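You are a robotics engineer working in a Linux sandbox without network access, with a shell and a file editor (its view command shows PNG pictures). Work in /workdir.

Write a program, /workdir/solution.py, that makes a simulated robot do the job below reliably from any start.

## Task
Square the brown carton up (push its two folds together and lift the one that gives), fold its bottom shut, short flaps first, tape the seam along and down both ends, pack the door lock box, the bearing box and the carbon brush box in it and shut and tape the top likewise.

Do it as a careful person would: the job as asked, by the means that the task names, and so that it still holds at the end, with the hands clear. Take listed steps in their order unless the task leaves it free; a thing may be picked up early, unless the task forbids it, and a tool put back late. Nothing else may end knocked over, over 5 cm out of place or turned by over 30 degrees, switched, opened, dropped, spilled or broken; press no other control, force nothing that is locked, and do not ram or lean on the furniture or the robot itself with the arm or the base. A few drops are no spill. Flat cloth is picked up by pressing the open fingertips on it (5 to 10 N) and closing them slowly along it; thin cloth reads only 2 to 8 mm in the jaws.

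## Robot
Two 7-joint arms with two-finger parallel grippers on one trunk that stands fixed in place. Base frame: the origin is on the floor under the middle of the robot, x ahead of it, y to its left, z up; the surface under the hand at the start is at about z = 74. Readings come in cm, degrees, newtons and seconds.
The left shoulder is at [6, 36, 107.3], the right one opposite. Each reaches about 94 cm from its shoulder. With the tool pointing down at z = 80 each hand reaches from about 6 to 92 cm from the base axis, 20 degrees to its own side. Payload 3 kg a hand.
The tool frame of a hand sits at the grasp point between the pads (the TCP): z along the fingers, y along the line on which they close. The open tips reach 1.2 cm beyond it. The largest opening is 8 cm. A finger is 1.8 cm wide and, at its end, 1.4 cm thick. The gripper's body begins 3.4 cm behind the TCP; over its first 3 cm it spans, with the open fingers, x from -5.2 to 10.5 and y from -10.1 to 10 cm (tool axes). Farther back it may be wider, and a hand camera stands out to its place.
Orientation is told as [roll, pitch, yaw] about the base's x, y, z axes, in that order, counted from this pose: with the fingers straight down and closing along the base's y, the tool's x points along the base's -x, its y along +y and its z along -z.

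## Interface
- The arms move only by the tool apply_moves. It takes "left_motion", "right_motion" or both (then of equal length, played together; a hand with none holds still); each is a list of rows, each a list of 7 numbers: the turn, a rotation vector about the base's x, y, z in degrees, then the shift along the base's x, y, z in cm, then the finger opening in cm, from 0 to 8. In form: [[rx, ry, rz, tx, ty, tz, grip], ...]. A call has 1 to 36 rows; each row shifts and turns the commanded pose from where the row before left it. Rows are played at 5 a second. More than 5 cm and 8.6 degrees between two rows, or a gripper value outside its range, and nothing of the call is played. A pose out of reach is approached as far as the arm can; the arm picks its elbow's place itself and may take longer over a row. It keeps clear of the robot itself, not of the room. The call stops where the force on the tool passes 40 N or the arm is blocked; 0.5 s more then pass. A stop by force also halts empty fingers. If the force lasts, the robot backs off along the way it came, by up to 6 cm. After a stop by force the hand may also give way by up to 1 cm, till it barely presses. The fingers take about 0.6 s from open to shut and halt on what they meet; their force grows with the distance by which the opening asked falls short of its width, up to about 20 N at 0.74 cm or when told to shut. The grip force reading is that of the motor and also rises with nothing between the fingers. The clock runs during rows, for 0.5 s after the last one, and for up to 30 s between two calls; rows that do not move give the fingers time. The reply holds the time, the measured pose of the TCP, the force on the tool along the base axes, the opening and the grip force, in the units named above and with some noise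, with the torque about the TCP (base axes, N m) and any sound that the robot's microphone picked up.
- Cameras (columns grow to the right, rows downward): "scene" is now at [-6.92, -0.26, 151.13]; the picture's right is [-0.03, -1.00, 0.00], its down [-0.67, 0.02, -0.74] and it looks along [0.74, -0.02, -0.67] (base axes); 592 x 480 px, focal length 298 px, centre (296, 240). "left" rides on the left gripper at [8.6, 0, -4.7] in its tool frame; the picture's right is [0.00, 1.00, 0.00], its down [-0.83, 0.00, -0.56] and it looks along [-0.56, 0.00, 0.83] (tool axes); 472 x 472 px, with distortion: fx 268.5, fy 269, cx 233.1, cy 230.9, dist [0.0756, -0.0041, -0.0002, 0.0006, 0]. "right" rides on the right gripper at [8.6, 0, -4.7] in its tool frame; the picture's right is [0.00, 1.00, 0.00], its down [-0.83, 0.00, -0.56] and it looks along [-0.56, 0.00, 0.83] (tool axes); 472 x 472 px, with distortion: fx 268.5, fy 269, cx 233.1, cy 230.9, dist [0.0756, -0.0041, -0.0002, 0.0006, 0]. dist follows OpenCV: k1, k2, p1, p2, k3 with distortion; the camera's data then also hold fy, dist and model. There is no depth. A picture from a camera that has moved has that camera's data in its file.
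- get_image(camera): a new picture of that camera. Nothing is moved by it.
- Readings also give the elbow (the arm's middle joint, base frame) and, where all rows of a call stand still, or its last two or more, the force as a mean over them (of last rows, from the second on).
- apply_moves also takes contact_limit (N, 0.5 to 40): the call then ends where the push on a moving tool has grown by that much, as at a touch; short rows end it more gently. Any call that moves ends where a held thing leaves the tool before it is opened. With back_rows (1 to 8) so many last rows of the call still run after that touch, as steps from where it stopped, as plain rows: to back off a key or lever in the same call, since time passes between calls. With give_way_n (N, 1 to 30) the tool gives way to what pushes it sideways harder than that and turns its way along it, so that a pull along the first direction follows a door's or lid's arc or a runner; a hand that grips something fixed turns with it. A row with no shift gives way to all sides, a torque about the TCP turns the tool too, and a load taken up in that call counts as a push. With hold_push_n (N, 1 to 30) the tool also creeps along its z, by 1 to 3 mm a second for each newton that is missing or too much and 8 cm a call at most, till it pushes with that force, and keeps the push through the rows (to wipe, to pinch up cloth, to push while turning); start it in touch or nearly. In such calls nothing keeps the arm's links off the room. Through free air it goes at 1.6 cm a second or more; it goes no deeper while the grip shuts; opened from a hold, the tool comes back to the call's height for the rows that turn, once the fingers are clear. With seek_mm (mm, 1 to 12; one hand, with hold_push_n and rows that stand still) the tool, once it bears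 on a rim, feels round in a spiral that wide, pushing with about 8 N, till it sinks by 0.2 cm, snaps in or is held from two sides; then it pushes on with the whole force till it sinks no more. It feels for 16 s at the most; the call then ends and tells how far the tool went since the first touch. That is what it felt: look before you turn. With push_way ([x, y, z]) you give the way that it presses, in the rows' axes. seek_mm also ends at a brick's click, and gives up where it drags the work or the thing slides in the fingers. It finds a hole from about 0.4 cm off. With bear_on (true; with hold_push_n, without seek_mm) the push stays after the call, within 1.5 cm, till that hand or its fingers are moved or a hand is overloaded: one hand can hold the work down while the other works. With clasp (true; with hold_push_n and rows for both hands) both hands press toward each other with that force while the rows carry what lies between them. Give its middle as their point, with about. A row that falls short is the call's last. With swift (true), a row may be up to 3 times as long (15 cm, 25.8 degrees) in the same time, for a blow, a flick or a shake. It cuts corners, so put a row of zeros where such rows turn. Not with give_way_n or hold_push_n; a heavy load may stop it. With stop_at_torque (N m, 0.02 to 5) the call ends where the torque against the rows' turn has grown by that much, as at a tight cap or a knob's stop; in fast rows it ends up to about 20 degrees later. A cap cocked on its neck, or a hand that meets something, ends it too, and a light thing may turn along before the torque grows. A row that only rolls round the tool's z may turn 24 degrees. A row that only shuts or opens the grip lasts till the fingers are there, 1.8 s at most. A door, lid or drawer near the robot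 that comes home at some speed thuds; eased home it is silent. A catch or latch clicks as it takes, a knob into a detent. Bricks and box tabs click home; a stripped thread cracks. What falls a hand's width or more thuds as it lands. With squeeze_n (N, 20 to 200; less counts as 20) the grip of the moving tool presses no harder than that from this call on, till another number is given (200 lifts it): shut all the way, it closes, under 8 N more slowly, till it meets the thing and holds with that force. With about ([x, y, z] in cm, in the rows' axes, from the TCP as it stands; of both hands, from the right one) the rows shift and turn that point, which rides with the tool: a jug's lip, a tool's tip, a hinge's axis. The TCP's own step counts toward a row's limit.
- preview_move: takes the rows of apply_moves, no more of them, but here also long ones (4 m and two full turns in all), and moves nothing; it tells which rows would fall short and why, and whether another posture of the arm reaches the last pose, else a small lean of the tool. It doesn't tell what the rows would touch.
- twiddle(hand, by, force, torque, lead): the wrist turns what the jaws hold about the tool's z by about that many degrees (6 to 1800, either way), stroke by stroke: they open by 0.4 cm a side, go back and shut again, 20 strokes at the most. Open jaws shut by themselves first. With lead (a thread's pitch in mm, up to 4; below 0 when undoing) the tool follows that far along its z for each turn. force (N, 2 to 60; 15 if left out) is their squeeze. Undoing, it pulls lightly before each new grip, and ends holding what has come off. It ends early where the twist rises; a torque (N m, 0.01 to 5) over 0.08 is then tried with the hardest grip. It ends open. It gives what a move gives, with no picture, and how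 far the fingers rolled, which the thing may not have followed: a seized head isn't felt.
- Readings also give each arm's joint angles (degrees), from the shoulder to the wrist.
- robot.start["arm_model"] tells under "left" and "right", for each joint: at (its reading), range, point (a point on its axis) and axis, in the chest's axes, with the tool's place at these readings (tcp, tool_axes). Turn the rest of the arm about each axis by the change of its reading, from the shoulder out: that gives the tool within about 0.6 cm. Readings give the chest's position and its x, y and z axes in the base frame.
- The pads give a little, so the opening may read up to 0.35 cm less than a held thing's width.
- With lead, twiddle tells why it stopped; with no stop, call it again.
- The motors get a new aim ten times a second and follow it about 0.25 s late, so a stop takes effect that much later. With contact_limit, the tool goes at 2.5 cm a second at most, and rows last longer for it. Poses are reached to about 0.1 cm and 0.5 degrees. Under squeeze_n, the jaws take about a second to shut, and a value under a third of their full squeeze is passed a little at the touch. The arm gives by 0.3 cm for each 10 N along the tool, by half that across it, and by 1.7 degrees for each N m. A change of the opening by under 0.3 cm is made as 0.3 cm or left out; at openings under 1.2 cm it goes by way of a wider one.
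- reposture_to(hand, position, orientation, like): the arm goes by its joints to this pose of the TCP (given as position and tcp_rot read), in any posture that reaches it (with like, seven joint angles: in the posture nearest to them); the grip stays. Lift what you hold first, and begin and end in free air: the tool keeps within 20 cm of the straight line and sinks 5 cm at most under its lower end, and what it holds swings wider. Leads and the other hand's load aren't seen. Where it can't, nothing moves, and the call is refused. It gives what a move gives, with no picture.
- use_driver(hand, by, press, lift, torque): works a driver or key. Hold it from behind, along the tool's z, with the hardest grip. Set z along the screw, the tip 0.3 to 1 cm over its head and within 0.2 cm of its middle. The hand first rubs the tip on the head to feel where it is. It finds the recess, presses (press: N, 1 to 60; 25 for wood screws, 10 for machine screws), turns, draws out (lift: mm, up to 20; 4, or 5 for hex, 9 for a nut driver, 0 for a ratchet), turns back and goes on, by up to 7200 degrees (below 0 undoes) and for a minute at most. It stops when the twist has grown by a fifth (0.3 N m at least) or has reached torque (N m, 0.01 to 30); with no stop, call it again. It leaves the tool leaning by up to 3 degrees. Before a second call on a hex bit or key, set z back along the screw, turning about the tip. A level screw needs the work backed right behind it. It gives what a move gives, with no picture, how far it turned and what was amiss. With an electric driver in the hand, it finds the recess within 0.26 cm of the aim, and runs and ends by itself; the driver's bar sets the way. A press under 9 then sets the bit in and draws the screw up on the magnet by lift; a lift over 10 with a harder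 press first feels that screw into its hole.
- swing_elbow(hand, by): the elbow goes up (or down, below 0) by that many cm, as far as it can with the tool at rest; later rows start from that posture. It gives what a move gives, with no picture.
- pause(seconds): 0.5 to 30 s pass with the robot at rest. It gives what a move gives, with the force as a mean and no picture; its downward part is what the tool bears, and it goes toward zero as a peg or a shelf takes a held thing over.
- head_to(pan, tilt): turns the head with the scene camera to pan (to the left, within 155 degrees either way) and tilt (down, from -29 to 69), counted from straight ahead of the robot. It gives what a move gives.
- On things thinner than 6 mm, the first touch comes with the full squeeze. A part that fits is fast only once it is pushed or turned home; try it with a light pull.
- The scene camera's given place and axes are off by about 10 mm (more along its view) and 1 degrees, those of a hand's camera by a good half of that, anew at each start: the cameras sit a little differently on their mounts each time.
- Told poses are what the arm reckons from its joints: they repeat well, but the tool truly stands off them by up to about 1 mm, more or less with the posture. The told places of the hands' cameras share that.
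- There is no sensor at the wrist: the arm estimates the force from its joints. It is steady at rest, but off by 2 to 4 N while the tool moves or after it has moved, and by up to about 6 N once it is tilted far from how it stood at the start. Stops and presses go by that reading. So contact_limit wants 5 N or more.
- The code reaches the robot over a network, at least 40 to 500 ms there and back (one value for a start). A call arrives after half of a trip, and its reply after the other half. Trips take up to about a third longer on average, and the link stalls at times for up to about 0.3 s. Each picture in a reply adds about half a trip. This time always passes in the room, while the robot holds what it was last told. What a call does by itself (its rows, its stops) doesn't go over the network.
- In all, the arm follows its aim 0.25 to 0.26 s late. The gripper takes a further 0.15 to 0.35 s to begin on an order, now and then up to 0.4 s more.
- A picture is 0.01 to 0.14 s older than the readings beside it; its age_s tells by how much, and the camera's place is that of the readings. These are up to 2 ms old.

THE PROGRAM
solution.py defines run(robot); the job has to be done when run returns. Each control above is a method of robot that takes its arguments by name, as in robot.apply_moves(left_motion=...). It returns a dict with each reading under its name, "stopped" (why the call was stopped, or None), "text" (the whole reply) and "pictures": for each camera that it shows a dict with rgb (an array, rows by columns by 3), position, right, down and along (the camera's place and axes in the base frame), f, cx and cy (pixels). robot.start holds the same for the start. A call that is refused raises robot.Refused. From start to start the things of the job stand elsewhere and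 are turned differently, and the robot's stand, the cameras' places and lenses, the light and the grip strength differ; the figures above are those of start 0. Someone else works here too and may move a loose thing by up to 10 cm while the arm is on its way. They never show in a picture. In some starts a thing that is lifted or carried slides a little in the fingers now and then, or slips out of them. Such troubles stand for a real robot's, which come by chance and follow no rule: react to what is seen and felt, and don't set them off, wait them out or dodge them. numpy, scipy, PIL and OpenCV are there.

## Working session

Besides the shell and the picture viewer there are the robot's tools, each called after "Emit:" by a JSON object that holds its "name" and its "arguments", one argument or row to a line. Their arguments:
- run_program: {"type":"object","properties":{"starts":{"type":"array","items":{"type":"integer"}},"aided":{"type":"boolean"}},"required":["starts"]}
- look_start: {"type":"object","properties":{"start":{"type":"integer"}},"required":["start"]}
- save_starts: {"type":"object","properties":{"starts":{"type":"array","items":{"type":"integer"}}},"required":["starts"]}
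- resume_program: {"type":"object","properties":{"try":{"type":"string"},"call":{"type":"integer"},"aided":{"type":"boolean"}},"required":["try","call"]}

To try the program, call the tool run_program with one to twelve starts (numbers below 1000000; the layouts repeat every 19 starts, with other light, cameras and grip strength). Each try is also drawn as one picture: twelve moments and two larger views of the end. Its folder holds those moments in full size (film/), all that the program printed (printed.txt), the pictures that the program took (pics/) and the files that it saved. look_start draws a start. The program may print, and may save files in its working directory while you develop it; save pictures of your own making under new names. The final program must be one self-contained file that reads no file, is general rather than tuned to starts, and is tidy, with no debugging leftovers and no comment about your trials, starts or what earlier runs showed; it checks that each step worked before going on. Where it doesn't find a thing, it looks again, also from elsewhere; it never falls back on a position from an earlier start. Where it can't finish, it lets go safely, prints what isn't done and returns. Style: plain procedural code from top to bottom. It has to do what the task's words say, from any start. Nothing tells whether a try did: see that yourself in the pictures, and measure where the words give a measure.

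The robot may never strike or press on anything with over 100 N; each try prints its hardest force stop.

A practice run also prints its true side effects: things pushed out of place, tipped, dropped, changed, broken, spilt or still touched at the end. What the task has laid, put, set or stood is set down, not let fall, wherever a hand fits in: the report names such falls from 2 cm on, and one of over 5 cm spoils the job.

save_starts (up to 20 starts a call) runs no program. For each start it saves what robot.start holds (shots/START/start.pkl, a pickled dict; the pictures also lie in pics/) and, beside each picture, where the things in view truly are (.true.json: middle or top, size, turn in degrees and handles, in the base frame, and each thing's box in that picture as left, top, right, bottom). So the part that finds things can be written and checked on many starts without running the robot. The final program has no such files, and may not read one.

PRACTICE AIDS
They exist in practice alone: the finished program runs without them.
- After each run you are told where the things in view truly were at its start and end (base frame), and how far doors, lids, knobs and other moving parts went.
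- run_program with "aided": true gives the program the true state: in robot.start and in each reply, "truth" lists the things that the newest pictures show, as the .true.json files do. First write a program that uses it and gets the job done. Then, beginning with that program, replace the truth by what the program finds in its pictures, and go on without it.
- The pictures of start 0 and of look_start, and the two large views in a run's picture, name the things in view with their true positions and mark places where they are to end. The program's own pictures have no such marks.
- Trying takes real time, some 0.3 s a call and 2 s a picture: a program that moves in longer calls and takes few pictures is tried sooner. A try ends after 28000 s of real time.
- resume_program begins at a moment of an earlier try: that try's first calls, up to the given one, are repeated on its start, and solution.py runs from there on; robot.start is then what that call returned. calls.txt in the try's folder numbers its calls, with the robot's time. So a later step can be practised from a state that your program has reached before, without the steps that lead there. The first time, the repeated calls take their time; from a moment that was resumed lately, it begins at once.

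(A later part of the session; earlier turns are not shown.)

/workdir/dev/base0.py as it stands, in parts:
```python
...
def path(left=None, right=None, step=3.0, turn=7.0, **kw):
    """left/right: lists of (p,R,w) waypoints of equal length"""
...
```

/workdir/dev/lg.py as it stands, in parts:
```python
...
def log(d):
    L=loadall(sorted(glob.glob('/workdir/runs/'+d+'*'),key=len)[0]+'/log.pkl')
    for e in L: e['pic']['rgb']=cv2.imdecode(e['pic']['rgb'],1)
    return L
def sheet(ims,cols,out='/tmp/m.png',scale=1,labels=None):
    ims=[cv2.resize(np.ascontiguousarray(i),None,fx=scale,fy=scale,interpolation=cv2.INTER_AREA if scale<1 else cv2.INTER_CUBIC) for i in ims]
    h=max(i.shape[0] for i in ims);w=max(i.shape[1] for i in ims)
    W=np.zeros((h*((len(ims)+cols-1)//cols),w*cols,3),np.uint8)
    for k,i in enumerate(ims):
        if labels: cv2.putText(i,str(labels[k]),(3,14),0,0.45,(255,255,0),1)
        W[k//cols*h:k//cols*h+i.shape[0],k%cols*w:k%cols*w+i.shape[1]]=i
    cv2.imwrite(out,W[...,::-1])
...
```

Emit:
{"name": "run_program", "arguments": {
  "starts": [105,106,107,108,109,110,111,112,113,114]
}}

```text
start 105: the program ran to its end; ended at 755 s after 339 calls; force stops 0; side effects: none; picture: runs/058_start105/film.png
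truly, at the start (base frame, cm): brown carton middle [71.9, -15.2, 74.2], turned -78.0 degrees; door lock box middle [76.0, 19.3, 76.0], turned -92.0 degrees; brown carton inside top [67.5, -16.1, 81.3], turned -78.0 degrees; bearing box middle [75.4, 6.1, 75.0], turned 15.0 degrees; carbon brush box middle [86.0, 3.8, 75.3], turned 80.0 degrees; brown carton back bottom flap middle [66.3, -30.7, 75.1], turned to 0.0 degrees (shut 90.0, open 0.0); brown carton right bottom flap middle [67.3, -33.5, 74.4], turned to -0.0 degrees (shut 90.0, open 0.0); brown carton front bottom flap middle [63.4, -17.0, 74.2], turned to 0.0 degrees (shut 90.0, open 0.0); brown carton left bottom flap middle [63.2, -13.9, 74.8], turned to 0.0 degrees (shut 90.0, open 0.0); brown carton back wall middle [74.7, -28.9, 75.1], turned to 178.0 degrees (shut 90.0, open 0.0); brown carton left wall middle [71.3, -12.3, 74.8], turned to 2.0 degrees (shut 90.0, open 0.0); brown carton left top flap middle [79.4, -10.6, 74.8], turned to 0.0 degrees (shut 90.0, open 0.0); brown carton back top flap middle [83.2, -27.1, 75.1], turned to 0.0 degrees (shut 90.0, open 0.0); brown carton front top flap middle [80.3, -13.4, 74.2], turned to 0.0 degrees (shut 90.0, open 0.0)
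truly, at the end (base frame, cm): brown carton middle [63.8, 1.5, 79.2], turned 0.0 degrees
truly, parts that move: brown carton back bottom flap turns from 90 (shut) to 0 (open) degrees: 0 at the start, 0 to 90.4 on the way, 90.1 at the end; brown carton right bottom flap turns from 90 (shut) to 0 (open) degrees: -0 at the start, -0 to 166.6 on the way, 89.7 at the end; brown carton front bottom flap turns from 90 (shut) to 0 (open) degrees: 0 at the start, -0.2 to 90.3 on the way, 90.1 at the end; brown carton left bottom flap turns from 90 (shut) to 0 (open) degrees: 0 at the start, 0 to 167.8 on the way, 89.7 at the end; brown carton back wall turns from 90 (shut) to 0 (open) degrees: 178 at the start, 45 to 178 on the way, 91.6 at the end; brown carton left wall turns from 90 (shut) to 0 (open) degrees: 2 at the start, 2 to 135 on the way, 88.4 at the end; brown carton left top flap turns from 90 (shut) to 0 (open) degrees: 0 at the start, -98.1 to 167.7 on the way, 90 at the end; brown carton back top flap turns from 90 (shut) to 0 (open) degrees: 0 at the start, -98.6 to 90.4 on the way, 90.2 at the end
ALL DONE 754.7

start 106: the program ran to its end; ended at 800 s after 332 calls; force stops 0; side effects: none; picture: runs/058_start106/film.png
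truly, at the start (base frame, cm): brown carton middle [67.9, -20.1, 74.2], turned -48.0 degrees; door lock box middle [59.2, 9.3, 76.0], turned -82.0 degrees; brown carton inside top [64.6, -23.1, 81.3], turned -48.0 degrees; bearing box middle [76.4, 11.0, 75.0], turned 64.0 degrees; carbon brush box middle [65.0, 22.1, 75.3], turned -9.0 degrees; brown carton left bottom flap middle [59.8, -23.4, 74.8], turned to 0.0 degrees (shut 90.0, open 0.0); brown carton front bottom flap middle [61.6, -25.9, 74.2], turned to 0.0 degrees (shut 90.0, open 0.0); brown carton left wall middle [65.9, -17.9, 74.8], turned to 2.0 degrees (shut 90.0, open 0.0); brown carton back bottom flap middle [71.0, -36.2, 75.1], turned to 0.0 degrees (shut 90.0, open 0.0); brown carton left top flap middle [72.0, -12.3, 74.8], turned to 0.0 degrees (shut 90.0, open 0.0); brown carton front top flap middle [74.3, -14.3, 74.2], turned to 0.0 degrees (shut 90.0, open 0.0); brown carton back wall middle [77.4, -30.4, 75.1], turned to 178.0 degrees (shut 90.0, open 0.0)
truly, at the end (base frame, cm): brown carton middle [63.9, -2.4, 79.2], turned -1.0 degrees; brown carton back top flap middle [64.4, -13.2, 84.3], turned to 90.2 degrees (shut 90.0, open 0.0)
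truly, parts that move: brown carton left bottom flap turns from 90 (shut) to 0 (open) degrees: 0 at the start, 0 to 167.4 on the way, 89.7 at the end; brown carton front bottom flap turns from 90 (shut) to 0 (open) degrees: 0 at the start, -0.1 to 90.3 on the way, 90 at the end; brown carton left wall turns from 90 (shut) to 0 (open) degrees: 2 at the start, 2 to 135 on the way, 87.3 at the end; brown carton back bottom flap turns from 90 (shut) to 0 (open) degrees: 0 at the start, 0 to 90.3 on the way, 90 at the end; brown carton left top flap turns from 90 (shut) to 0 (open) degrees: 0 at the start, -98.2 to 167 on the way, 90 at the end; brown carton front top flap turns from 90 (shut) to 0 (open) degrees: 0 at the start, -98.4 to 90.3 on the way, 90.3 at the end; brown carton back wall turns from 90 (shut) to 0 (open) degrees: 178 at the start, 45 to 178 on the way, 92.7 at the end; brown carton back top flap turns from 90 (shut) to 0 (open) degrees: 0 at the start, -98.4 to 90.3 on the way, 90.2 at the end
the tape gun slid in the fingers
ALL DONE 800.0

start 107: the program ran to its end; ended at 739 s after 327 calls; force stops 0; side effects: none; picture: runs/058_start107/film.png
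truly, at the start (base frame, cm): brown carton middle [70.3, -5.8, 74.2], turned -105.0 degrees; door lock box middle [78.6, 14.2, 76.0], turned -178.0 degrees; brown carton inside top [65.9, -4.6, 81.3], turned -105.0 degrees; bearing box middle [71.2, 21.2, 75.0], turned -96.0 degrees; carbon brush box middle [71.3, 34.7, 75.3], turned 18.0 degrees; brown carton back wall middle [66.6, -19.3, 75.1], turned to 178.0 degrees (shut 90.0, open 0.0); brown carton back bottom flap middle [58.3, -17.0, 75.1], turned to 0.0 degrees (shut 90.0, open 0.0); brown carton back top flap middle [75.0, -21.5, 75.1], turned to 0.0 degrees (shut 90.0, open 0.0); brown carton front bottom flap middle [61.9, -3.5, 74.2], turned to 0.0 degrees (shut 90.0, open 0.0); brown carton left wall middle [71.0, -2.8, 74.8], turned to 2.0 degrees (shut 90.0, open 0.0); brown carton front top flap middle [78.6, -8.0, 74.2], turned to 0.0 degrees (shut 90.0, open 0.0); brown carton left bottom flap middle [63.1, -0.7, 74.8], turned to 0.0 degrees (shut 90.0, open 0.0); red tape gun middle [72.9, -44.6, 76.9], turned 10.0 degrees; brown carton left top flap middle [79.0, -5.0, 74.8], turned to 0.0 degrees (shut 90.0, open 0.0)
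truly, at the end (base frame, cm): brown carton middle [63.9, 4.4, 79.2], turned 0.0 degrees; red tape gun middle [73.0, -44.7, 76.9], turned 11.0 degrees
truly, parts that move: brown carton back wall turns from 90 (shut) to 0 (open) degrees: 178 at the start, 45 to 178 on the way, 91.3 at the end; brown carton back bottom flap turns from 90 (shut) to 0 (open) degrees: 0 at the start, 0 to 90.4 on the way, 90.1 at the end; brown carton back top flap turns from 90 (shut) to 0 (open) degrees: 0 at the start, -101.3 to 90.4 on the way, 90.2 at the end; brown carton front bottom flap turns from 90 (shut) to 0 (open) degrees: 0 at the start, 0 to 90.3 on the way, 90.1 at the end; brown carton left wall turns from 90 (shut) to 0 (open) degrees: 2 at the start, 2 to 135 on the way, 88.7 at the end; brown carton front top flap turns from 90 (shut) to 0 (open) degrees: 0 at the start, -97.2 to 90.4 on the way, 90.3 at the end; brown carton left bottom flap turns from 90 (shut) to 0 (open) degrees: 0 at the start, 0 to 166.6 on the way, 89.7 at the end; brown carton left top flap turns from 90 (shut) to 0 (open) degrees: 0 at the start, -101.1 to 167.7 on the way, 90.2 at the end
ALL DONE 738.5

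start 108: the program ran to its end; ended at 746 s after 336 calls; force stops 0; side effects: none; picture: runs/058_start108/film.png
truly, at the start (base frame, cm): brown carton middle [68.4, -7.2, 74.2], turned -89.0 degrees; door lock box middle [60.4, 18.7, 76.0], turned -15.0 degrees; brown carton inside top [64.0, -7.3, 81.3], turned -89.0 degrees; bearing box middle [76.6, 14.8, 75.0], turned 44.0 degrees; carbon brush box middle [83.6, 31.3, 75.3], turned -51.0 degrees; brown carton back wall middle [68.7, -21.2, 75.1], turned to 178.0 degrees (shut 90.0, open 0.0); brown carton back bottom flap middle [60.1, -21.4, 75.1], turned to 0.0 degrees (shut 90.0, open 0.0); brown carton back top flap middle [77.4, -21.1, 75.1], turned to 0.0 degrees (shut 90.0, open 0.0); brown carton front bottom flap middle [59.8, -7.4, 74.2], turned to 0.0 degrees (shut 90.0, open 0.0); brown carton left wall middle [68.4, -4.2, 74.8], turned to 2.0 degrees (shut 90.0, open 0.0); brown carton left bottom flap middle [60.1, -4.4, 74.8], turned to 0.0 degrees (shut 90.0, open 0.0); brown carton front top flap middle [77.1, -7.1, 74.2], turned to 0.0 degrees (shut 90.0, open 0.0); brown carton left top flap middle [76.6, -4.1, 74.8], turned to 0.0 degrees (shut 90.0, open 0.0); red tape gun middle [78.4, -40.1, 76.9], turned 24.0 degrees
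truly, at the end (base frame, cm): brown carton middle [64.2, 9.3, 79.2], turned 0.0 degrees; brown carton front top flap middle [64.2, 5.7, 84.3], turned to 90.3 degrees (shut 90.0, open 0.0); brown carton left top flap middle [57.8, 2.2, 83.9], turned to 90.0 degrees (shut 90.0, open 0.0); brown carton left wall middle [54.2, 2.1, 79.2], turned to 88.2 degrees (shut 90.0, open 0.0)
truly, parts that move: brown carton back wall turns from 90 (shut) to 0 (open) degrees: 178 at the start, 45 to 178 on the way, 91.8 at the end; brown carton back bottom flap turns from 90 (shut) to 0 (open) degrees: 0 at the start, 0 to 90.4 on the way, 90.1 at the end; brown carton back top flap turns from 90 (shut) to 0 (open) degrees: 0 at the start, -97.4 to 90.4 on the way, 90.2 at the end; brown carton front bottom flap turns from 90 (shut) to 0 (open) degrees: 0 at the start, -0.2 to 90.3 on the way, 90.1 at the end; brown carton left wall turns from 90 (shut) to 0 (open) degrees: 2 at the start, 2 to 135 on the way, 88.2 at the end; brown carton left bottom flap turns from 90 (shut) to 0 (open) degrees: 0 at the start, 0 to 168.1 on the way, 89.7 at the end; brown carton front top flap turns from 90 (shut) to 0 (open) degrees: 0 at the start, -100.6 to 90.4 on the way, 90.3 at the end; brown carton left top flap turns from 90 (shut) to 0 (open) degrees: 0 at the start, -98.7 to 166.8 on the way, 90 at the end
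ALL DONE 745.6

start 109: the program ran to its end; ended at 789 s after 357 calls; force stops 0; side effects: none; picture: runs/058_start109/film.png
truly, at the start (base frame, cm): brown carton middle [69.6, -15.4, 74.2], turned -66.0 degrees; door lock box middle [80.2, 3.8, 76.0], turned 89.0 degrees; brown carton inside top [65.6, -17.3, 81.3], turned -66.0 degrees; bearing box middle [55.7, 16.5, 75.0], turned 96.0 degrees; carbon brush box middle [65.2, 5.6, 75.3], turned -100.0 degrees; brown carton back bottom flap middle [67.5, -31.7, 75.1], turned to 0.0 degrees (shut 90.0, open 0.0); brown carton front bottom flap middle [61.7, -19.0, 74.2], turned to 0.0 degrees (shut 90.0, open 0.0); brown carton left bottom flap middle [60.9, -16.1, 74.8], turned to 0.0 degrees (shut 90.0, open 0.0); brown carton back wall middle [75.4, -28.2, 75.1], turned to 178.0 degrees (shut 90.0, open 0.0); brown carton left wall middle [68.4, -12.7, 74.8], turned to 2.0 degrees (shut 90.0, open 0.0); brown carton back top flap middle [83.2, -24.7, 75.1], turned to 0.0 degrees (shut 90.0, open 0.0); brown carton left top flap middle [75.9, -9.3, 74.8], turned to 0.0 degrees (shut 90.0, open 0.0); brown carton front top flap middle [77.5, -11.9, 74.2], turned to 0.0 degrees (shut 90.0, open 0.0)
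truly, at the end (base frame, cm): brown carton middle [63.9, -2.5, 79.2], turned 0.0 degrees; brown carton back top flap middle [64.4, -13.3, 84.3], turned to 90.2 degrees (shut 90.0, open 0.0); brown carton left top flap middle [57.5, -9.6, 83.9], turned to 90.0 degrees (shut 90.0, open 0.0)
truly, parts that move: brown carton back bottom flap turns from 90 (shut) to 0 (open) degrees: 0 at the start, 0 to 90.3 on the way, 90.1 at the end; brown carton front bottom flap turns from 90 (shut) to 0 (open) degrees: 0 at the start, -0.1 to 90.3 on the way, 90.1 at the end; brown carton left bottom flap turns from 90 (shut) to 0 (open) degrees: 0 at the start, 0 to 167 on the way, 89.7 at the end; brown carton back wall turns from 90 (shut) to 0 (open) degrees: 178 at the start, 45 to 178 on the way, 92.1 at the end; brown carton left wall turns from 90 (shut) to 0 (open) degrees: 2 at the start, 2 to 135 on the way, 87.9 at the end; brown carton back top flap turns from 90 (shut) to 0 (open) degrees: 0 at the start, -96.9 to 90.4 on the way, 90.2 at the end; brown carton left top flap turns from 90 (shut) to 0 (open) degrees: 0 at the start, -99.9 to 166.4 on the way, 90 at the end; brown carton front top flap turns from 90 (shut) to 0 (open) degrees: 0 at the start, -98.1 to 90.4 on the way, 90.3 at the end
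ALL DONE 789.2

start 110: the program ran to its end; ended at 797 s after 347 calls; force stops 0; side effects: none; picture: runs/058_start110/film.png
truly, at the start (base frame, cm): brown carton middle [72.9, -14.0, 74.2], turned -118.0 degrees; door lock box middle [78.6, 14.5, 76.0], turned -93.0 degrees; brown carton inside top [68.9, -11.9, 81.3], turned -118.0 degrees; bearing box middle [56.9, 5.0, 75.0], turned -28.0 degrees; carbon brush box middle [73.2, 26.8, 75.3], turned -133.0 degrees; brown carton right wall middle [64.9, -29.0, 74.4], turned to 2.0 degrees (shut 90.0, open 0.0); brown carton right bottom flap middle [57.7, -25.2, 74.4], turned to -0.0 degrees (shut 90.0, open 0.0); brown carton back wall middle [66.4, -26.3, 75.1], turned to 178.0 degrees (shut 90.0, open 0.0); brown carton back bottom flap middle [58.7, -22.3, 75.1], turned to 0.0 degrees (shut 90.0, open 0.0); brown carton back top flap middle [74.0, -30.4, 75.1], turned to 0.0 degrees (shut 90.0, open 0.0); brown carton front bottom flap middle [65.2, -9.9, 74.2], turned to 0.0 degrees (shut 90.0, open 0.0); brown carton left wall middle [74.3, -11.3, 74.8], turned to 2.0 degrees (shut 90.0, open 0.0); brown carton left bottom flap middle [67.0, -7.5, 74.8], turned to 0.0 degrees (shut 90.0, open 0.0); brown carton front top flap middle [80.5, -18.0, 74.2], turned to 0.0 degrees (shut 90.0, open 0.0); red tape gun middle [79.4, -49.4, 76.9], turned 4.0 degrees; brown carton left top flap middle [81.6, -15.1, 74.8], turned to 0.0 degrees (shut 90.0, open 0.0)
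truly, at the end (base frame, cm): brown carton middle [63.8, 1.5, 79.2], turned -1.0 degrees
truly, parts that move: brown carton right wall turns from 90 (shut) to 0 (open) degrees: 2 at the start, 2 to 89.2 on the way, 87.3 at the end; brown carton right bottom flap turns from 90 (shut) to 0 (open) degrees: -0 at the start, -0 to 166.7 on the way, 89.7 at the end; brown carton back wall turns from 90 (shut) to 0 (open) degrees: 178 at the start, 45 to 178 on the way, 92.7 at the end; brown carton back bottom flap turns from 90 (shut) to 0 (open) degrees: 0 at the start, 0 to 90.3 on the way, 90.1 at the end; brown carton back top flap turns from 90 (shut) to 0 (open) degrees: 0 at the start, -97.7 to 90.3 on the way, 90.2 at the end; brown carton front bottom flap turns from 90 (shut) to 0 (open) degrees: 0 at the start, -0.1 to 90.3 on the way, 90.1 at the end; brown carton left wall turns from 90 (shut) to 0 (open) degrees: 2 at the start, 2 to 135 on the way, 87.3 at the end; brown carton left bottom flap turns from 90 (shut) to 0 (open) degrees: 0 at the start, 0 to 166.3 on the way, 89.7 at the end
ALL DONE 796.8

start 111: the program ran to its end; ended at 735 s after 338 calls; force stops 0; side effects: none; picture: runs/058_start111/film.png
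truly, at the start (base frame, cm): brown carton middle [69.6, -18.4, 74.2], turned -50.0 degrees; door lock box middle [62.8, -0.7, 76.0], turned -179.0 degrees; brown carton inside top [66.2, -21.2, 81.3], turned -50.0 degrees; bearing box middle [73.0, -0.2, 75.0], turned 3.0 degrees; carbon brush box middle [67.3, 14.2, 75.3], turned -37.0 degrees; brown carton front bottom flap middle [63.0, -23.9, 74.2], turned to 0.0 degrees (shut 90.0, open 0.0); brown carton left bottom flap middle [61.4, -21.3, 74.8], turned to 0.0 degrees (shut 90.0, open 0.0); brown carton back bottom flap middle [71.9, -34.7, 75.1], turned to 0.0 degrees (shut 90.0, open 0.0); brown carton left top flap middle [74.1, -10.8, 74.8], turned to 0.0 degrees (shut 90.0, open 0.0); brown carton left wall middle [67.7, -16.1, 74.8], turned to 2.0 degrees (shut 90.0, open 0.0); brown carton front top flap middle [76.3, -12.9, 74.2], turned to 0.0 degrees (shut 90.0, open 0.0); brown carton back wall middle [78.5, -29.2, 75.1], turned to 178.0 degrees (shut 90.0, open 0.0)
truly, at the end (base frame, cm): brown carton middle [64.2, -1.2, 79.2], turned -4.0 degrees
truly, parts that move: brown carton front bottom flap turns from 90 (shut) to 0 (open) degrees: 0 at the start, 0 to 90.3 on the way, 90 at the end; brown carton left bottom flap turns from 90 (shut) to 0 (open) degrees: 0 at the start, 0 to 166.6 on the way, 89.7 at the end; brown carton back bottom flap turns from 90 (shut) to 0 (open) degrees: 0 at the start, 0 to 90.4 on the way, 90 at the end; brown carton left top flap turns from 90 (shut) to 0 (open) degrees: 0 at the start, -101.8 to 165.9 on the way, 90 at the end; brown carton left wall turns from 90 (shut) to 0 (open) degrees: 2 at the start, 2 to 135 on the way, 88.2 at the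 end; brown carton front top flap turns from 90 (shut) to 0 (open) degrees: 0 at the start, -99.3 to 90.4 on the way, 90.3 at the end; brown carton back wall turns from 90 (shut) to 0 (open) degrees: 178 at the start, 45 to 178 on the way, 91.8 at the end; brown carton back top flap turns from 90 (shut) to 0 (open) degrees: 0 at the start, -97.1 to 90.3 on the way, 90.2 at the end
ALL DONE 734.6

start 112: the program ran to its end; ended at 788 s after 353 calls; force stops 0; side effects: none; picture: runs/058_start112/film.png
truly, at the start (base frame, cm): brown carton middle [75.6, -16.2, 74.2], turned -123.0 degrees; door lock box middle [68.1, 13.5, 76.0], turned -76.0 degrees; brown carton inside top [71.8, -13.8, 81.3], turned -123.0 degrees; bearing box middle [65.8, 1.3, 75.0], turned -97.0 degrees; carbon brush box middle [87.4, 9.0, 75.3], turned 104.0 degrees; brown carton right bottom flap middle [59.4, -25.9, 74.4], turned to -0.0 degrees (shut 90.0, open 0.0); brown carton back bottom flap middle [60.7, -23.2, 75.1], turned to 0.0 degrees (shut 90.0, open 0.0); brown carton right wall middle [66.2, -30.4, 74.4], turned to 2.0 degrees (shut 90.0, open 0.0); brown carton back wall middle [67.9, -27.9, 75.1], turned to 178.0 degrees (shut 90.0, open 0.0); brown carton right top flap middle [73.2, -34.9, 74.4], turned to -0.0 degrees (shut 90.0, open 0.0); brown carton back top flap middle [75.1, -32.6, 75.1], turned to 0.0 degrees (shut 90.0, open 0.0); brown carton front bottom flap middle [68.4, -11.5, 74.2], turned to 0.0 degrees (shut 90.0, open 0.0); brown carton left bottom flap middle [70.3, -9.2, 74.8], turned to 0.0 degrees (shut 90.0, open 0.0); brown carton left wall middle [77.2, -13.7, 74.8], turned to 2.0 degrees (shut 90.0, open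 0.0); brown carton front top flap middle [82.8, -20.9, 74.2], turned to 0.0 degrees (shut 90.0, open 0.0); brown carton left top flap middle [84.1, -18.2, 74.8], turned to 0.0 degrees (shut 90.0, open 0.0)
truly, at the end (base frame, cm): brown carton middle [68.2, 1.6, 79.2], turned -1.0 degrees; carbon brush box middle [68.5, -4.5, 81.6], turned -89.0 degrees; red tape gun middle [98.6, -24.5, 76.7], turned -101.0 degrees; brown carton back top flap middle [68.4, -10.0, 86.6], turned to 50.7 degrees (shut 90.0, open 0.0); brown carton right top flap middle [74.9, -5.8, 84.0], turned to 87.9 degrees (shut 90.0, open 0.0); brown carton back wall middle [68.4, -12.8, 79.2], turned to 91.5 degrees (shut 90.0, open 0.0); brown carton right wall middle [78.5, -5.8, 79.2], turned to 88.5 degrees (shut 90.0, open 0.0); leaflet middle [115.9, -22.7, 87.3], turned -93.0 degrees; brown carton front top flap middle [68.2, -1.2, 86.6], turned to 50.0 degrees (shut 90.0, open 0.0); brown carton left top flap middle [61.7, -5.4, 84.0], turned to 87.9 degrees (shut 90.0, open 0.0)
truly, parts that move: brown carton right bottom flap turns from 90 (shut) to 0 (open) degrees: -0 at the start, -0 to 167.7 on the way, 89.7 at the end; brown carton back bottom flap turns from 90 (shut) to 0 (open) degrees: 0 at the start, 0 to 90.3 on the way, 90 at the end; brown carton right wall turns from 90 (shut) to 0 (open) degrees: 2 at the start, 2 to 89.7 on the way, 88.5 at the end; brown carton back wall turns from 90 (shut) to 0 (open) degrees: 178 at the start, 45 to 178 on the way, 91.5 at the end; brown carton right top flap turns from 90 (shut) to 0 (open) degrees: -0 at the start, -101.1 to 164.9 on the way, 87.9 at the end; brown carton back top flap turns from 90 (shut) to 0 (open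) degrees: 0 at the start, -97 to 90.3 on the way, 50.7 at the end; brown carton front bottom flap turns from 90 (shut) to 0 (open) degrees: 0 at the start, -0.2 to 90.4 on the way, 90 at the end; brown carton left bottom flap turns from 90 (shut) to 0 (open) degrees: 0 at the start, 0 to 167.9 on the way, 89.7 at the end
the bearing box slipped from the fingers
the tape gun is not to be seen
NOT DONE: tape the top - Trouble('the roll of tape is not to be seen') | line ['tape_shut:1288', 'return_gun:1176', 'find_standing_roll:603']

start 113: the program ran to its end; ended at 802 s after 339 calls; force stops 0; side effects: none; picture: runs/058_start113/film.png
truly, at the start (base frame, cm): brown carton middle [74.1, -21.1, 74.2], turned -103.0 degrees; door lock box middle [78.8, -1.9, 76.0], turned -66.0 degrees; brown carton inside top [69.8, -20.0, 81.3], turned -103.0 degrees; bearing box middle [64.4, 15.0, 75.0], turned 71.0 degrees; carbon brush box middle [58.7, -0.1, 75.3], turned 49.0 degrees; brown carton back bottom flap middle [62.5, -32.7, 75.1], turned to 0.0 degrees (shut 90.0, open 0.0); brown carton front bottom flap middle [65.7, -19.1, 74.2], turned to 0.0 degrees (shut 90.0, open 0.0); brown carton left bottom flap middle [66.8, -16.2, 74.8], turned to 0.0 degrees (shut 90.0, open 0.0); brown carton back wall middle [70.9, -34.7, 75.1], turned to 178.0 degrees (shut 90.0, open 0.0); brown carton left wall middle [74.8, -18.1, 74.8], turned to 2.0 degrees (shut 90.0, open 0.0); brown carton back top flap middle [79.3, -36.7, 75.1], turned to 0.0 degrees (shut 90.0, open 0.0)
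truly, at the end (base frame, cm): brown carton middle [63.7, -7.6, 79.2], turned -1.0 degrees; brown carton back top flap middle [64.0, -18.4, 84.3], turned to 90.2 degrees (shut 90.0, open 0.0); brown carton left top flap middle [57.2, -14.5, 83.9], turned to 90.0 degrees (shut 90.0, open 0.0); brown carton back wall middle [63.9, -21.9, 79.2], turned to 92.0 degrees (shut 90.0, open 0.0); brown carton left wall middle [53.6, -14.5, 79.2], turned to 88.0 degrees (shut 90.0, open 0.0)
truly, parts that move: brown carton back bottom flap turns from 90 (shut) to 0 (open) degrees: 0 at the start, 0 to 90.4 on the way, 90 at the end; brown carton front bottom flap turns from 90 (shut) to 0 (open) degrees: 0 at the start, -0.2 to 90.3 on the way, 90 at the end; brown carton left bottom flap turns from 90 (shut) to 0 (open) degrees: 0 at the start, 0 to 165.2 on the way, 89.7 at the end; brown carton back wall turns from 90 (shut) to 0 (open) degrees: 178 at the start, 45 to 178 on the way, 92 at the end; brown carton left wall turns from 90 (shut) to 0 (open) degrees: 2 at the start, 2 to 135 on the way, 88 at the end; brown carton back top flap turns from 90 (shut) to 0 (open) degrees: 0 at the start, -98 to 90.3 on the way, 90.2 at the end; brown carton front top flap turns from 90 (shut) to 0 (open) degrees: 0 at the start, -98.4 to 90.4 on the way, 90.3 at the end; brown carton left top flap turns from 90 (shut) to 0 (open) degrees: 0 at the start, -99.8 to 165 on the way, 90 at the end
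ALL DONE 801.6

start 114: the program ran to its end; ended at 746 s after 335 calls; force stops 0; side effects: none; picture: runs/058_start114/film.png
truly, at the start (base frame, cm): brown carton middle [72.6, -25.0, 74.2], turned -67.0 degrees; door lock box middle [61.1, -6.4, 76.0], turned 73.0 degrees; brown carton inside top [68.5, -26.8, 81.3], turned -67.0 degrees; bearing box middle [73.2, -2.4, 75.0], turned 52.0 degrees; carbon brush box middle [78.8, 14.0, 75.3], turned 53.0 degrees; brown carton left bottom flap middle [63.9, -25.5, 74.8], turned to 0.0 degrees (shut 90.0, open 0.0); brown carton front bottom flap middle [64.7, -28.4, 74.2], turned to 0.0 degrees (shut 90.0, open 0.0); brown carton back bottom flap middle [70.2, -41.3, 75.1], turned to 0.0 degrees (shut 90.0, open 0.0); brown carton right bottom flap middle [71.7, -43.9, 74.4], turned to -0.0 degrees (shut 90.0, open 0.0); brown carton left wall middle [71.5, -22.3, 74.8], turned to 2.0 degrees (shut 90.0, open 0.0); brown carton back wall middle [78.1, -37.9, 75.1], turned to 178.0 degrees (shut 90.0, open 0.0)
truly, at the end (base frame, cm): brown carton middle [68.9, -7.3, 79.2], turned -1.0 degrees; brown carton left top flap middle [62.4, -14.3, 83.9], turned to 90.0 degrees (shut 90.0, open 0.0); brown carton back top flap middle [69.1, -18.1, 84.3], turned to 90.2 degrees (shut 90.0, open 0.0); brown carton left wall middle [58.8, -14.4, 79.2], turned to 88.4 degrees (shut 90.0, open 0.0); brown carton back wall middle [69.1, -21.6, 79.2], turned to 91.6 degrees (shut 90.0, open 0.0)
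truly, parts that move: brown carton left bottom flap turns from 90 (shut) to 0 (open) degrees: 0 at the start, 0 to 167.7 on the way, 89.7 at the end; brown carton front bottom flap turns from 90 (shut) to 0 (open) degrees: 0 at the start, -0.2 to 90.3 on the way, 90 at the end; brown carton back bottom flap turns from 90 (shut) to 0 (open) degrees: 0 at the start, 0 to 90.4 on the way, 90 at the end; brown carton right bottom flap turns from 90 (shut) to 0 (open) degrees: -0 at the start, -0 to 165.4 on the way, 89.7 at the end; brown carton left wall turns from 90 (shut) to 0 (open) degrees: 2 at the start, 2 to 135 on the way, 88.4 at the end; brown carton back wall turns from 90 (shut) to 0 (open) degrees: 178 at the start, 45 to 178 on the way, 91.6 at the end; brown carton left top flap turns from 90 (shut) to 0 (open) degrees: 0 at the start, -98.9 to 165.2 on the way, 90 at the end; brown carton front top flap turns from 90 (shut) to 0 (open) degrees: 0 at the start, -98.3 to 90.4 on the way, 90.3 at the end
ALL DONE 745.6
```

```bash
cd /workdir/dev; r=058_start112; awk '/^# 10/{p=1} p' ../runs/$r/debug.txt | awk '/see/{ if ($0 ~ /share 0.[0-2]/) next} {print}' | sed 's/| l [^|]*|/|/' | cut -c1-200 | tail -42; ls ../runs/$r ../runs/$r/film; grep -h "^cut\|^tape\|^touch\|seat" ../runs/058_*/debug.txt | sed 's/|.*q\[[^]]*\]//' | tr '\n' ';' | cut -c1-3500
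```

```text
a held thing slipped from the fingers
      c325 apply t716.5 | r [81.6, -14.7, 106.5] F[0, 2, -3] w0.0  
      c326 apply t720.1 | r [81.6, -14.7, 106.5] F[1, 2, -2] w0.0  
      c327 apply t724.8 | r [76.5, -15.2, 104.0] F[1, 2, -2] w8.0  
  see find tape gun [77.5  1.4] -0.0 share 0.42 [] moved [-4.1 16.1]  
      c329 apply t727.6 | r [73.8, -16.1, 109.2] F[0, 0, -2] w8.0  
  see find tape gun [100.6 -21.3] -98.4 share 0.50 [] moved [19.  -6.5]  
  see find tape gun [101.  -21.3] -99.3 share 0.40 [] moved [19.4 -6.5]  
      c331 apply t732.4 | r [81.3, -15.0, 109.7] F[0, 1, -2] w8.0  
  see find tape gun [100.6 -21.4] -98.6 share 0.62 [] moved [ 0.  -0.2]  
  see find tape gun [100.4 -21.3] -94.1 share 0.52 [] moved [-0.2  0. ]  
      c333 apply t738.4 | r [84.2, -37.4, 109.7] F[0, 0, -1] w8.0  
  see find tape gun [103.7  -5.8] 79.3 share 0.32 [] moved [ 3.1 15.6]  
  see find tape gun [101.2 -21.1] -99.0 share 0.72 [] moved [0.6 0.3]  
      c335 apply t744.1 | r [98.3, -28.3, 98.6] F[0, 2, -2] w1.01  
a hand fell 11 cm short of its aim
      c336 apply t746.2 | r [95.5, -28.6, 110.3] F[2, 0, -4] w1.01  
      c337 apply t748.2 | r [86.7, -25.5, 99.8] F[2, 1, -1] w8.0  
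  see find tape gun [102.5  -9. ] 80.0 share 0.41 [] moved [ 1.4 12.1]  
  see find tape gun [101.  -21.4] -100.1 share 0.50 [] moved [-0.2 -0.3]  
      c339 apply t750.9 | r [84.3, -26.2, 105.4] F[1, 1, -1] w8.0  
  see find tape gun [102.6  -7.8] 82.1 share 0.44 [] moved [ 1.6 13.6]  
  see find tape gun [101.1 -21.5] -99.7 share 0.55 [] moved [ 0.1 -0.1]  
      c341 apply t755.5 | r [79.4, -14.2, 107.6] F[0, 0, -2] w8.0  
  see find tape gun [100.7 -21.5] -96.7 share 0.67 [] moved [-0.4  0. ]  
  see find tape gun [100.3 -21.4] -92.9 share 0.50 [] moved [-0.8  0.1]  
      c343 apply t761.5 | r [82.2, -39.0, 107.7] F[0, 2, -1] w8.0  
  see find tape gun [102.3 -12.3] 78.2 share 0.36 [] moved [1.6 9.2]  
  see find tape gun [101.2 -21.2] -99.5 share 0.65 [] moved [0.5 0.2]  
      c345 apply t767.1 | r [79.4, -26.6, 116.2] F[1, 1, -2] w8.0  
  see find tape gun [102.8  -8.1] -278.1 share 0.46 [] moved [ 1.5 13.1]  
  see find tape gun [101.2 -21.8] -98.9 share 0.49 [] moved [-0.  -0.6]  
      c347 apply t774.2 | r [82.3, -11.8, 100.1] F[1, 0, -2] w8.0  
  see find tape gun [101.9 -11.3] -277.2 share 0.50 [] moved [-0.9 -3.1]  
  see find tape gun [101.  -21.2] -460.9 share 0.45 [] moved [ -1.7 -13.1]  
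the tape gun is not to be seen
      c349 apply t778.4 | r [80.4, -13.1, 108.6] F[1, 0, -2] w8.0  
      c351 apply t781.6 | r [83.9, -35.1, 108.6] F[0, 1, -2] w8.0  
  see find_standing_roll tape [ 95.  -29.7] -48.1 share 0.31 [] moved [-6.2 -8.5]  
NOT DONE: tape the top - Trouble('the roll of tape is not to be seen') | line ['tape_shut:1288', 'return_gun:1176', 'find_standing_roll:603']
trouble t782 | r [83.9, -35.1, 108.6] F[0, 1, -2] w8.0 q[9, 36, -15, 71, 25, 61, -51] 
   gun None
../runs/058_start112:
calls.txt
debug.txt
film
film.png
log.pkl
pics
printed.txt
solution.py
stages.pkl

../runs/058_start112/film:
00_0s.png
01_44s.png
02_67s.png
03_102s.png
04_132s.png
05_187s.png
06_244s.png
07_348s.png
08_438s.png
09_607s.png
10_714s.png
11_788s.png
  seat door lock box 0.239 0.997;  seat bearing box 0.115 0.904;  seat carbon brush box 0.136 0.987;  seat tape gun 0.679 0.997;  seat tape gun 0.679 0.977;touch 1.1834670290027134;cut t334  snap;tape [66. 68. 68. 69. 60. 64. 61. 65. 65. 65. 67. 68. 63.];  seat door lock box 0.264 0.992;  seat bearing box 0.113 0.991;  seat carbon brush box 0.137 0.988;  seat tape gun 0.744 0.997;  seat tape gun 0.744 0.983;touch 0.9634670290027287;cut t717  snap, rip, snap, rip, snap;tape [71. 70. 67. 67. 62. 63. 64. 63. 64. 62. 68. 69. 70.];  seat bearing box 0.102 0.952;  seat door lock box 0.227 0.993;  seat tape gun 0.834 0.364;  seat tape gun 0.837 0.998;  seat tape gun 0.837 0.989;touch 1.1234670290027253;cut t343  snap;tape [62. 62. 60. 62. 58. 58. 57. 57. 57. 57. 61. 58. 57.];  seat door lock box 0.247 0.958;  seat bearing box 0.105 0.989;  seat carbon brush box 0.128 0.997;  seat tape gun 0.838 0.979;  seat tape gun 0.838 0.975;touch 1.1434670290027213;cut t761  snap;tape [64. 62. 60. 61. 57. 56. 57. 56. 54. 54. 57. 57. 54.];  seat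 bearing box 0.138 0.927;  seat door lock box 0.311 0.995;  seat tape gun 0.801 0.998;  seat tape gun 0.801 0.999;touch 1.2134670290027145;cut t300  snap;tape [64. 64. 64. 63. 62. 58. 60. 61. 60. 61. 60. 60. 59.];  seat door lock box 0.349 0.975;  seat bearing box 0.14 0.987;  seat carbon brush box 0.168 0.993;  seat tape gun 0.798 0.999;  seat tape gun 0.798 0.996;touch 1.2134670290027287;cut t703  snap, rip;tape [63. 63. 64. 63. 60. 57. 58. 59. 59. 59. 63. 59. 62.];  seat door lock box 0.334 0.996;  seat bearing box 0.154 0.963;  seat carbon brush box 0.185 0.992;  seat tape gun 0.668 1.0;  seat tape gun 0.668 0.994;touch 1.063467029002723;cut t323  snap;tape [66. 66. 64. 65. 61. 57. 61. 62. 59. 63. 61. 56. 56.];  seat door lock box 0.386 0.988;  seat bearing box 0.153 0.992;  seat carbon brush box 0.192 0.989;  seat tape gun 0.663 0.997;  seat tape gun 0.663 0.997;touch 1.043467029002727;cut t711  snap, rip, snap, rip, snap;tape [67. 65. 64. 64. 60. 61. 60. 59. 61. 61. 57. 59. 60.];  seat bearing box 0.098 0.987;  seat carbon brush box 0.114 0.98;  seat door lock box 0.211 0.991;  seat tape gun 0.84 0.995;  seat tape gun 0.84 0.997;touch 1.0234670290027168;cut t346  snap;tape [64. 63. 63. 61. 60. 58. 61. 60. 59. 58. 66. 68. 62.];  seat door lock box 0.234 0.967;  seat bearing box 0.1 0.971;  seat carbon brush box 0.117 0.964;  seat tape gun 0.84 0.997;  seat tape gun 0.84 0.995;touch 0.9134670290027174;cut t736  snap, rip, snap;tape [63. 64. 61. 63. 60. 55. 60. 60. 57. 59. 60. 59. 54.];  seat carbon brush box 0.111 0.984;  seat door lock box 0.194 0.993;  seat bearing box 0.093 0.954;  seat tape gun 0.725 0.998;  seat tape gun 0.725 0.997;touch 1.3834670290027162;cut t344  snap;tape [70. 68. 70. 66. 63. 60. 62. 61. 65. 67. 67. 63. 61.];  seat door lock box 0.208 0.984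;  seat bearing box 0.093 0.986;  seat carbon brush box 0.111 0.993;  seat tape gun 0.724 0.999;  seat tape gun 0.724 0.996;touch 1.4534670290027236;cut t759  snap;tape [65. 61. 65. 65. 63. 59. 62. 62. 64. 62. 76. 73. 69.];  seat carbon brush box 0.171 0.993;  seat bearing box 0.144 0.976;  seat door lock box 0.313 0.997;  seat tape gun 0.694 0.999;  seat tape gun 0.694 0.995;touch 1.2034670290027236;cut t323  snap;tape [69. 68. 69. 67. 65. 61. 62. 61. 61. 62. 72. 72. 66.];  seat door lock box 0.302 0.978;  seat bearing box 0.14 0.99;  seat carbon brush box 0.171 0.994;  seat tape gun 0.69 0.996;  seat tape gun 0.69 0.995;touch 1.2534670290027208;cut 
```

View /workdir/runs/058_start112/film.png

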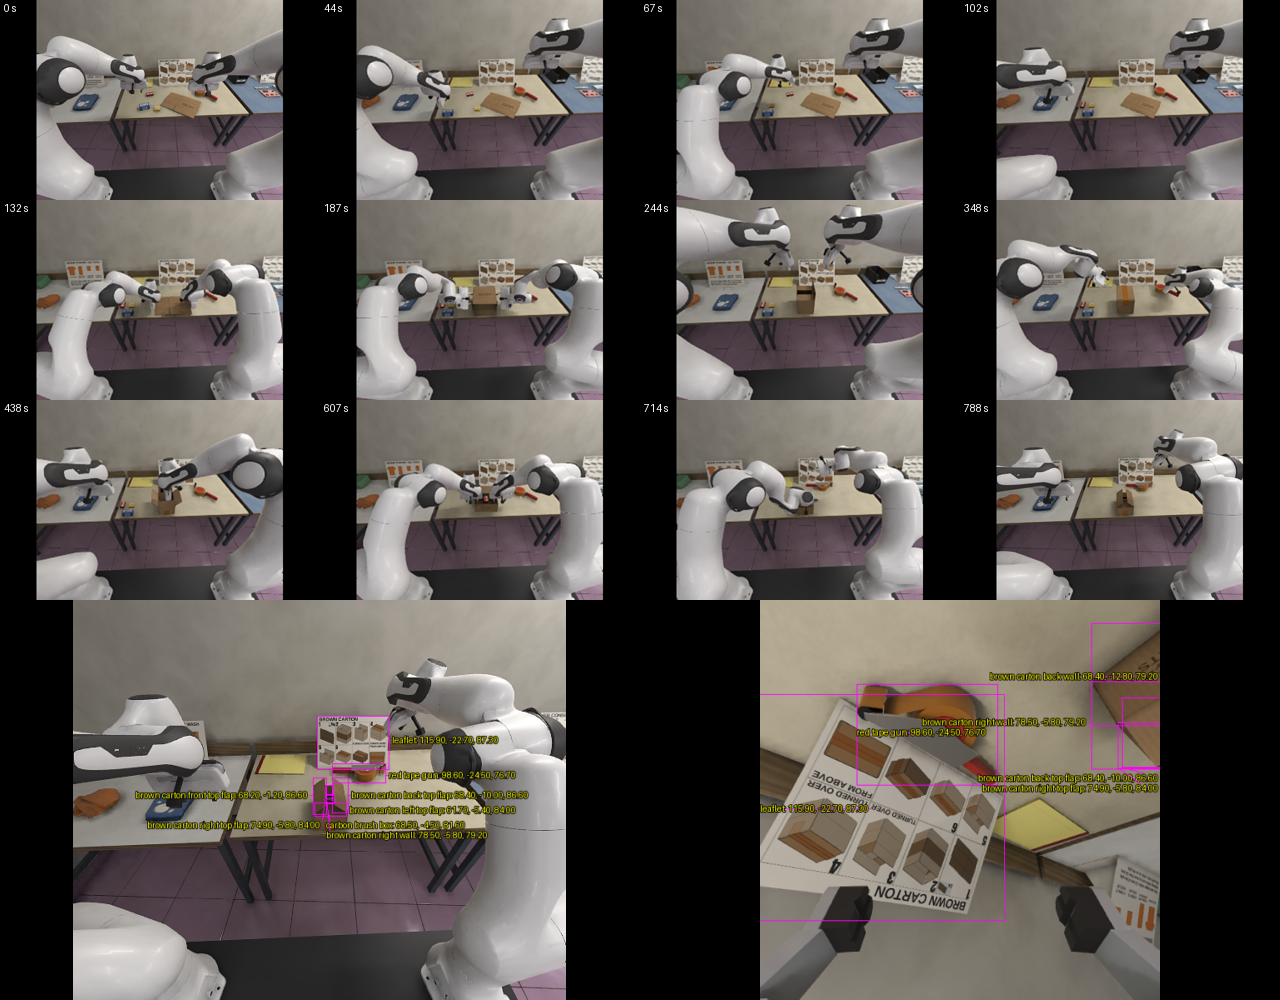

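```bash
cd /workdir/dev; cat wall.py; for s in 105 106 107 108 109 110 111 113 114; do echo $s $(grep -h "^cut" ../runs/058_start$s/debug.txt | sed 's/|.*q\[[^]]*\]//' | tr '\n' ';'); done; awk '/^# 10/{p=1} p' ../runs/058_start105/debug.txt | awk '/^beside/{p=1} p' | sed 's/| l [^|]*|/|/' | cut -c1-200 | head -14;  awk '/^# 5/{p=1} p' ../runs/058_start105/debug.txt | awk '/^beside/{p=1} p' | sed 's/| l [^|]*|/|/' | cut -c1-200 | head -14
```

```text
import vt,sys,glob; from vt import *
vt.load('a_head.py','v1.py'); globals().update(vars(vt))
ims=[];lab=[]
for d in sys.argv[1:]:
    for e in log(d):
        if e['tag'].startswith('picture tape_holds') or e['tag'].startswith('tape_holds'):
            state.update(e['state']); v=view_of(e); rim=state['form'][0]
            ys,zs=np.arange(5,-5,-1/18),np.arange(-10.8,1,1/18)[::-1]
            P=point_on(state['carton'],np.stack(np.broadcast_arrays(-LONG-0.18,ys[None],rim+0.2+zs[:,None]),-1))
            uv=project(v,P).astype(np.float32); im=cv2.remap(v['rgb'],uv[...,0],uv[...,1],cv2.INTER_CUBIC)
            im=np.clip(im*(130/np.median(im[...,0])),0,255).astype(np.uint8)
            for k in range(11): im[18+18*k,:12 if k%5==0 else 6]=255
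            ims.append(im);lab.append(d[9:]+' %d'%rim)
sheet(ims,8,labels=lab)
105 cut t334 snap;cut t717 snap, rip, snap, rip, snap;
106 cut t343 snap;cut t761 snap;
107 cut t300 snap;cut t703 snap, rip;
108 cut t323 snap;cut t711 snap, rip, snap, rip, snap;
109 cut t346 snap;cut t736 snap, rip, snap;
110 cut t344 snap;cut t759 snap;
111 cut t323 snap;cut t703 snap, rip, snap, rip, snap;
113 cut t351 snap;cut t765 snap, rip, snap, rip, snap;
114 cut t320 snap;cut t715 snap, rip, snap;
beside t702 | r [62.4, -4.7, 103.1] F[4, 1, 4] w2.18 q[8, 18, 7, 118, 96, 67, 18] 
      c320 apply t709.7 | r [39.8, -4.7, 98.3] F[6, -1, -5] w2.18 rip, rip, rip, rip 
      c321 apply t712.5 | r [35.9, -4.7, 92.7] F[3, 2, -5] w2.18  
corner t712 | r [35.9, -4.7, 92.7] F[3, 2, -5] w2.18 q[13, 4, 13, 163, 126, 77, -57] rip, rip, rip, rip
      c322 apply t713.9 | r [37.4, -4.8, 92.7] F[-3, 3, -5] w2.18 rip 
in t714 | r [37.4, -4.8, 92.7] F[-3, 3, -5] w2.18 q[12, 5, 12, 160, 124, 76, -56] rip
      c323 apply t715.7 | r [37.6, -4.7, 89.8] F[-3, 3, -2] w2.2 rip 
near wall t716 | r [37.6, -4.7, 89.8] F[-3, 3, -2] w2.2 q[12, 12, 12, 158, 123, 78, -59] rip
      c324 apply t717.4 | r [42.8, -4.7, 95.2] F[1, 1, -5] w2.2 snap, rip, snap, rip, snap 
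cut t717 | r [42.8, -4.7, 95.2] F[1, 1, -5] w2.2 q[11, 4, 12, 152, 115, 70, -23] snap, rip, snap, rip, snap
      c325 apply t719.0 | r [38.4, -4.8, 95.0] F[4, 3, -6] w2.2  
      c326 apply t721.7 | r [38.4, -26.7, 102.5] F[2, 1, -7] w2.2  
      c327 apply t723.5 | r [38.5, -26.7, 102.5] F[2, 1, -7] w2.2  
      c328 apply t728.8 | r [74.4, -59.8, 80.4] F[1, 1, -6] w2.18  
beside t317 | r [62.9, -5.1, 110.1] F[5, 3, 2] w2.18 q[-29, 17, 48, 117, 86, 58, 26] 
      c148 apply t325.1 | r [40.3, -5.1, 105.3] F[3, 2, -4] w2.18 rip, rip, rip, rip 
      c149 apply t327.9 | r [36.5, -5.1, 99.7] F[3, 4, -6] w2.18  
corner t328 | r [36.5, -5.1, 99.7] F[3, 4, -6] w2.18 q[-26, -22, 56, 167, 129, 83, -37] rip, rip, rip, rip
      c150 apply t329.2 | r [38.0, -5.1, 99.7] F[-5, 2, -5] w2.18 rip 
in t329 | r [38.0, -5.1, 99.7] F[-5, 2, -5] w2.18 q[-29, -18, 56, 164, 127, 81, -38] rip
      c151 apply t331.0 | r [38.3, -5.1, 96.8] F[-3, 5, -4] w2.2 rip 
near wall t331 | r [38.3, -5.1, 96.8] F[-3, 5, -4] w2.2 q[-33, -7, 58, 162, 124, 78, -46] rip
      c152 apply t332.9 | r [43.5, -5.2, 102.3] F[0, 0, -8] w2.2  
      c153 apply t333.9 | r [45.1, -5.1, 103.3] F[-2, 5, -6] w2.22 snap 
cut t334 | r [45.1, -5.1, 103.3] F[-2, 5, -6] w2.22 q[-34, -12, 54, 151, 112, 74, 0] snap
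      c154 apply t335.8 | r [39.1, -5.1, 102.2] F[4, 2, -6] w2.2  
      c155 apply t338.1 | r [39.0, -27.0, 109.6] F[4, 2, -6] w2.18  
      c156 apply t339.9 | r [39.0, -27.1, 109.6] F[4, 4, -5] w2.18  
```

```bash
cd /workdir/dev; python wall.py 058_start105 058_start106 058_start107 058_start108 058_start109 058_start110 058_start111 058_start113; grep -n "snap" ../runs/058_start105/calls.txt | head -3; python - <<'E'
import sys; sys.path.insert(0,'/workdir/dev')
from lg import *
L=log('058_start105')
E=[e for e in L if 'tape_holds' in e['tag'] and 'find_carton' not in e['tag']]
sheet([e['pic']['rgb'][:330] for e in E],2,out='/tmp/a.png',scale=1.6)
E
```

```text
(no output)
```

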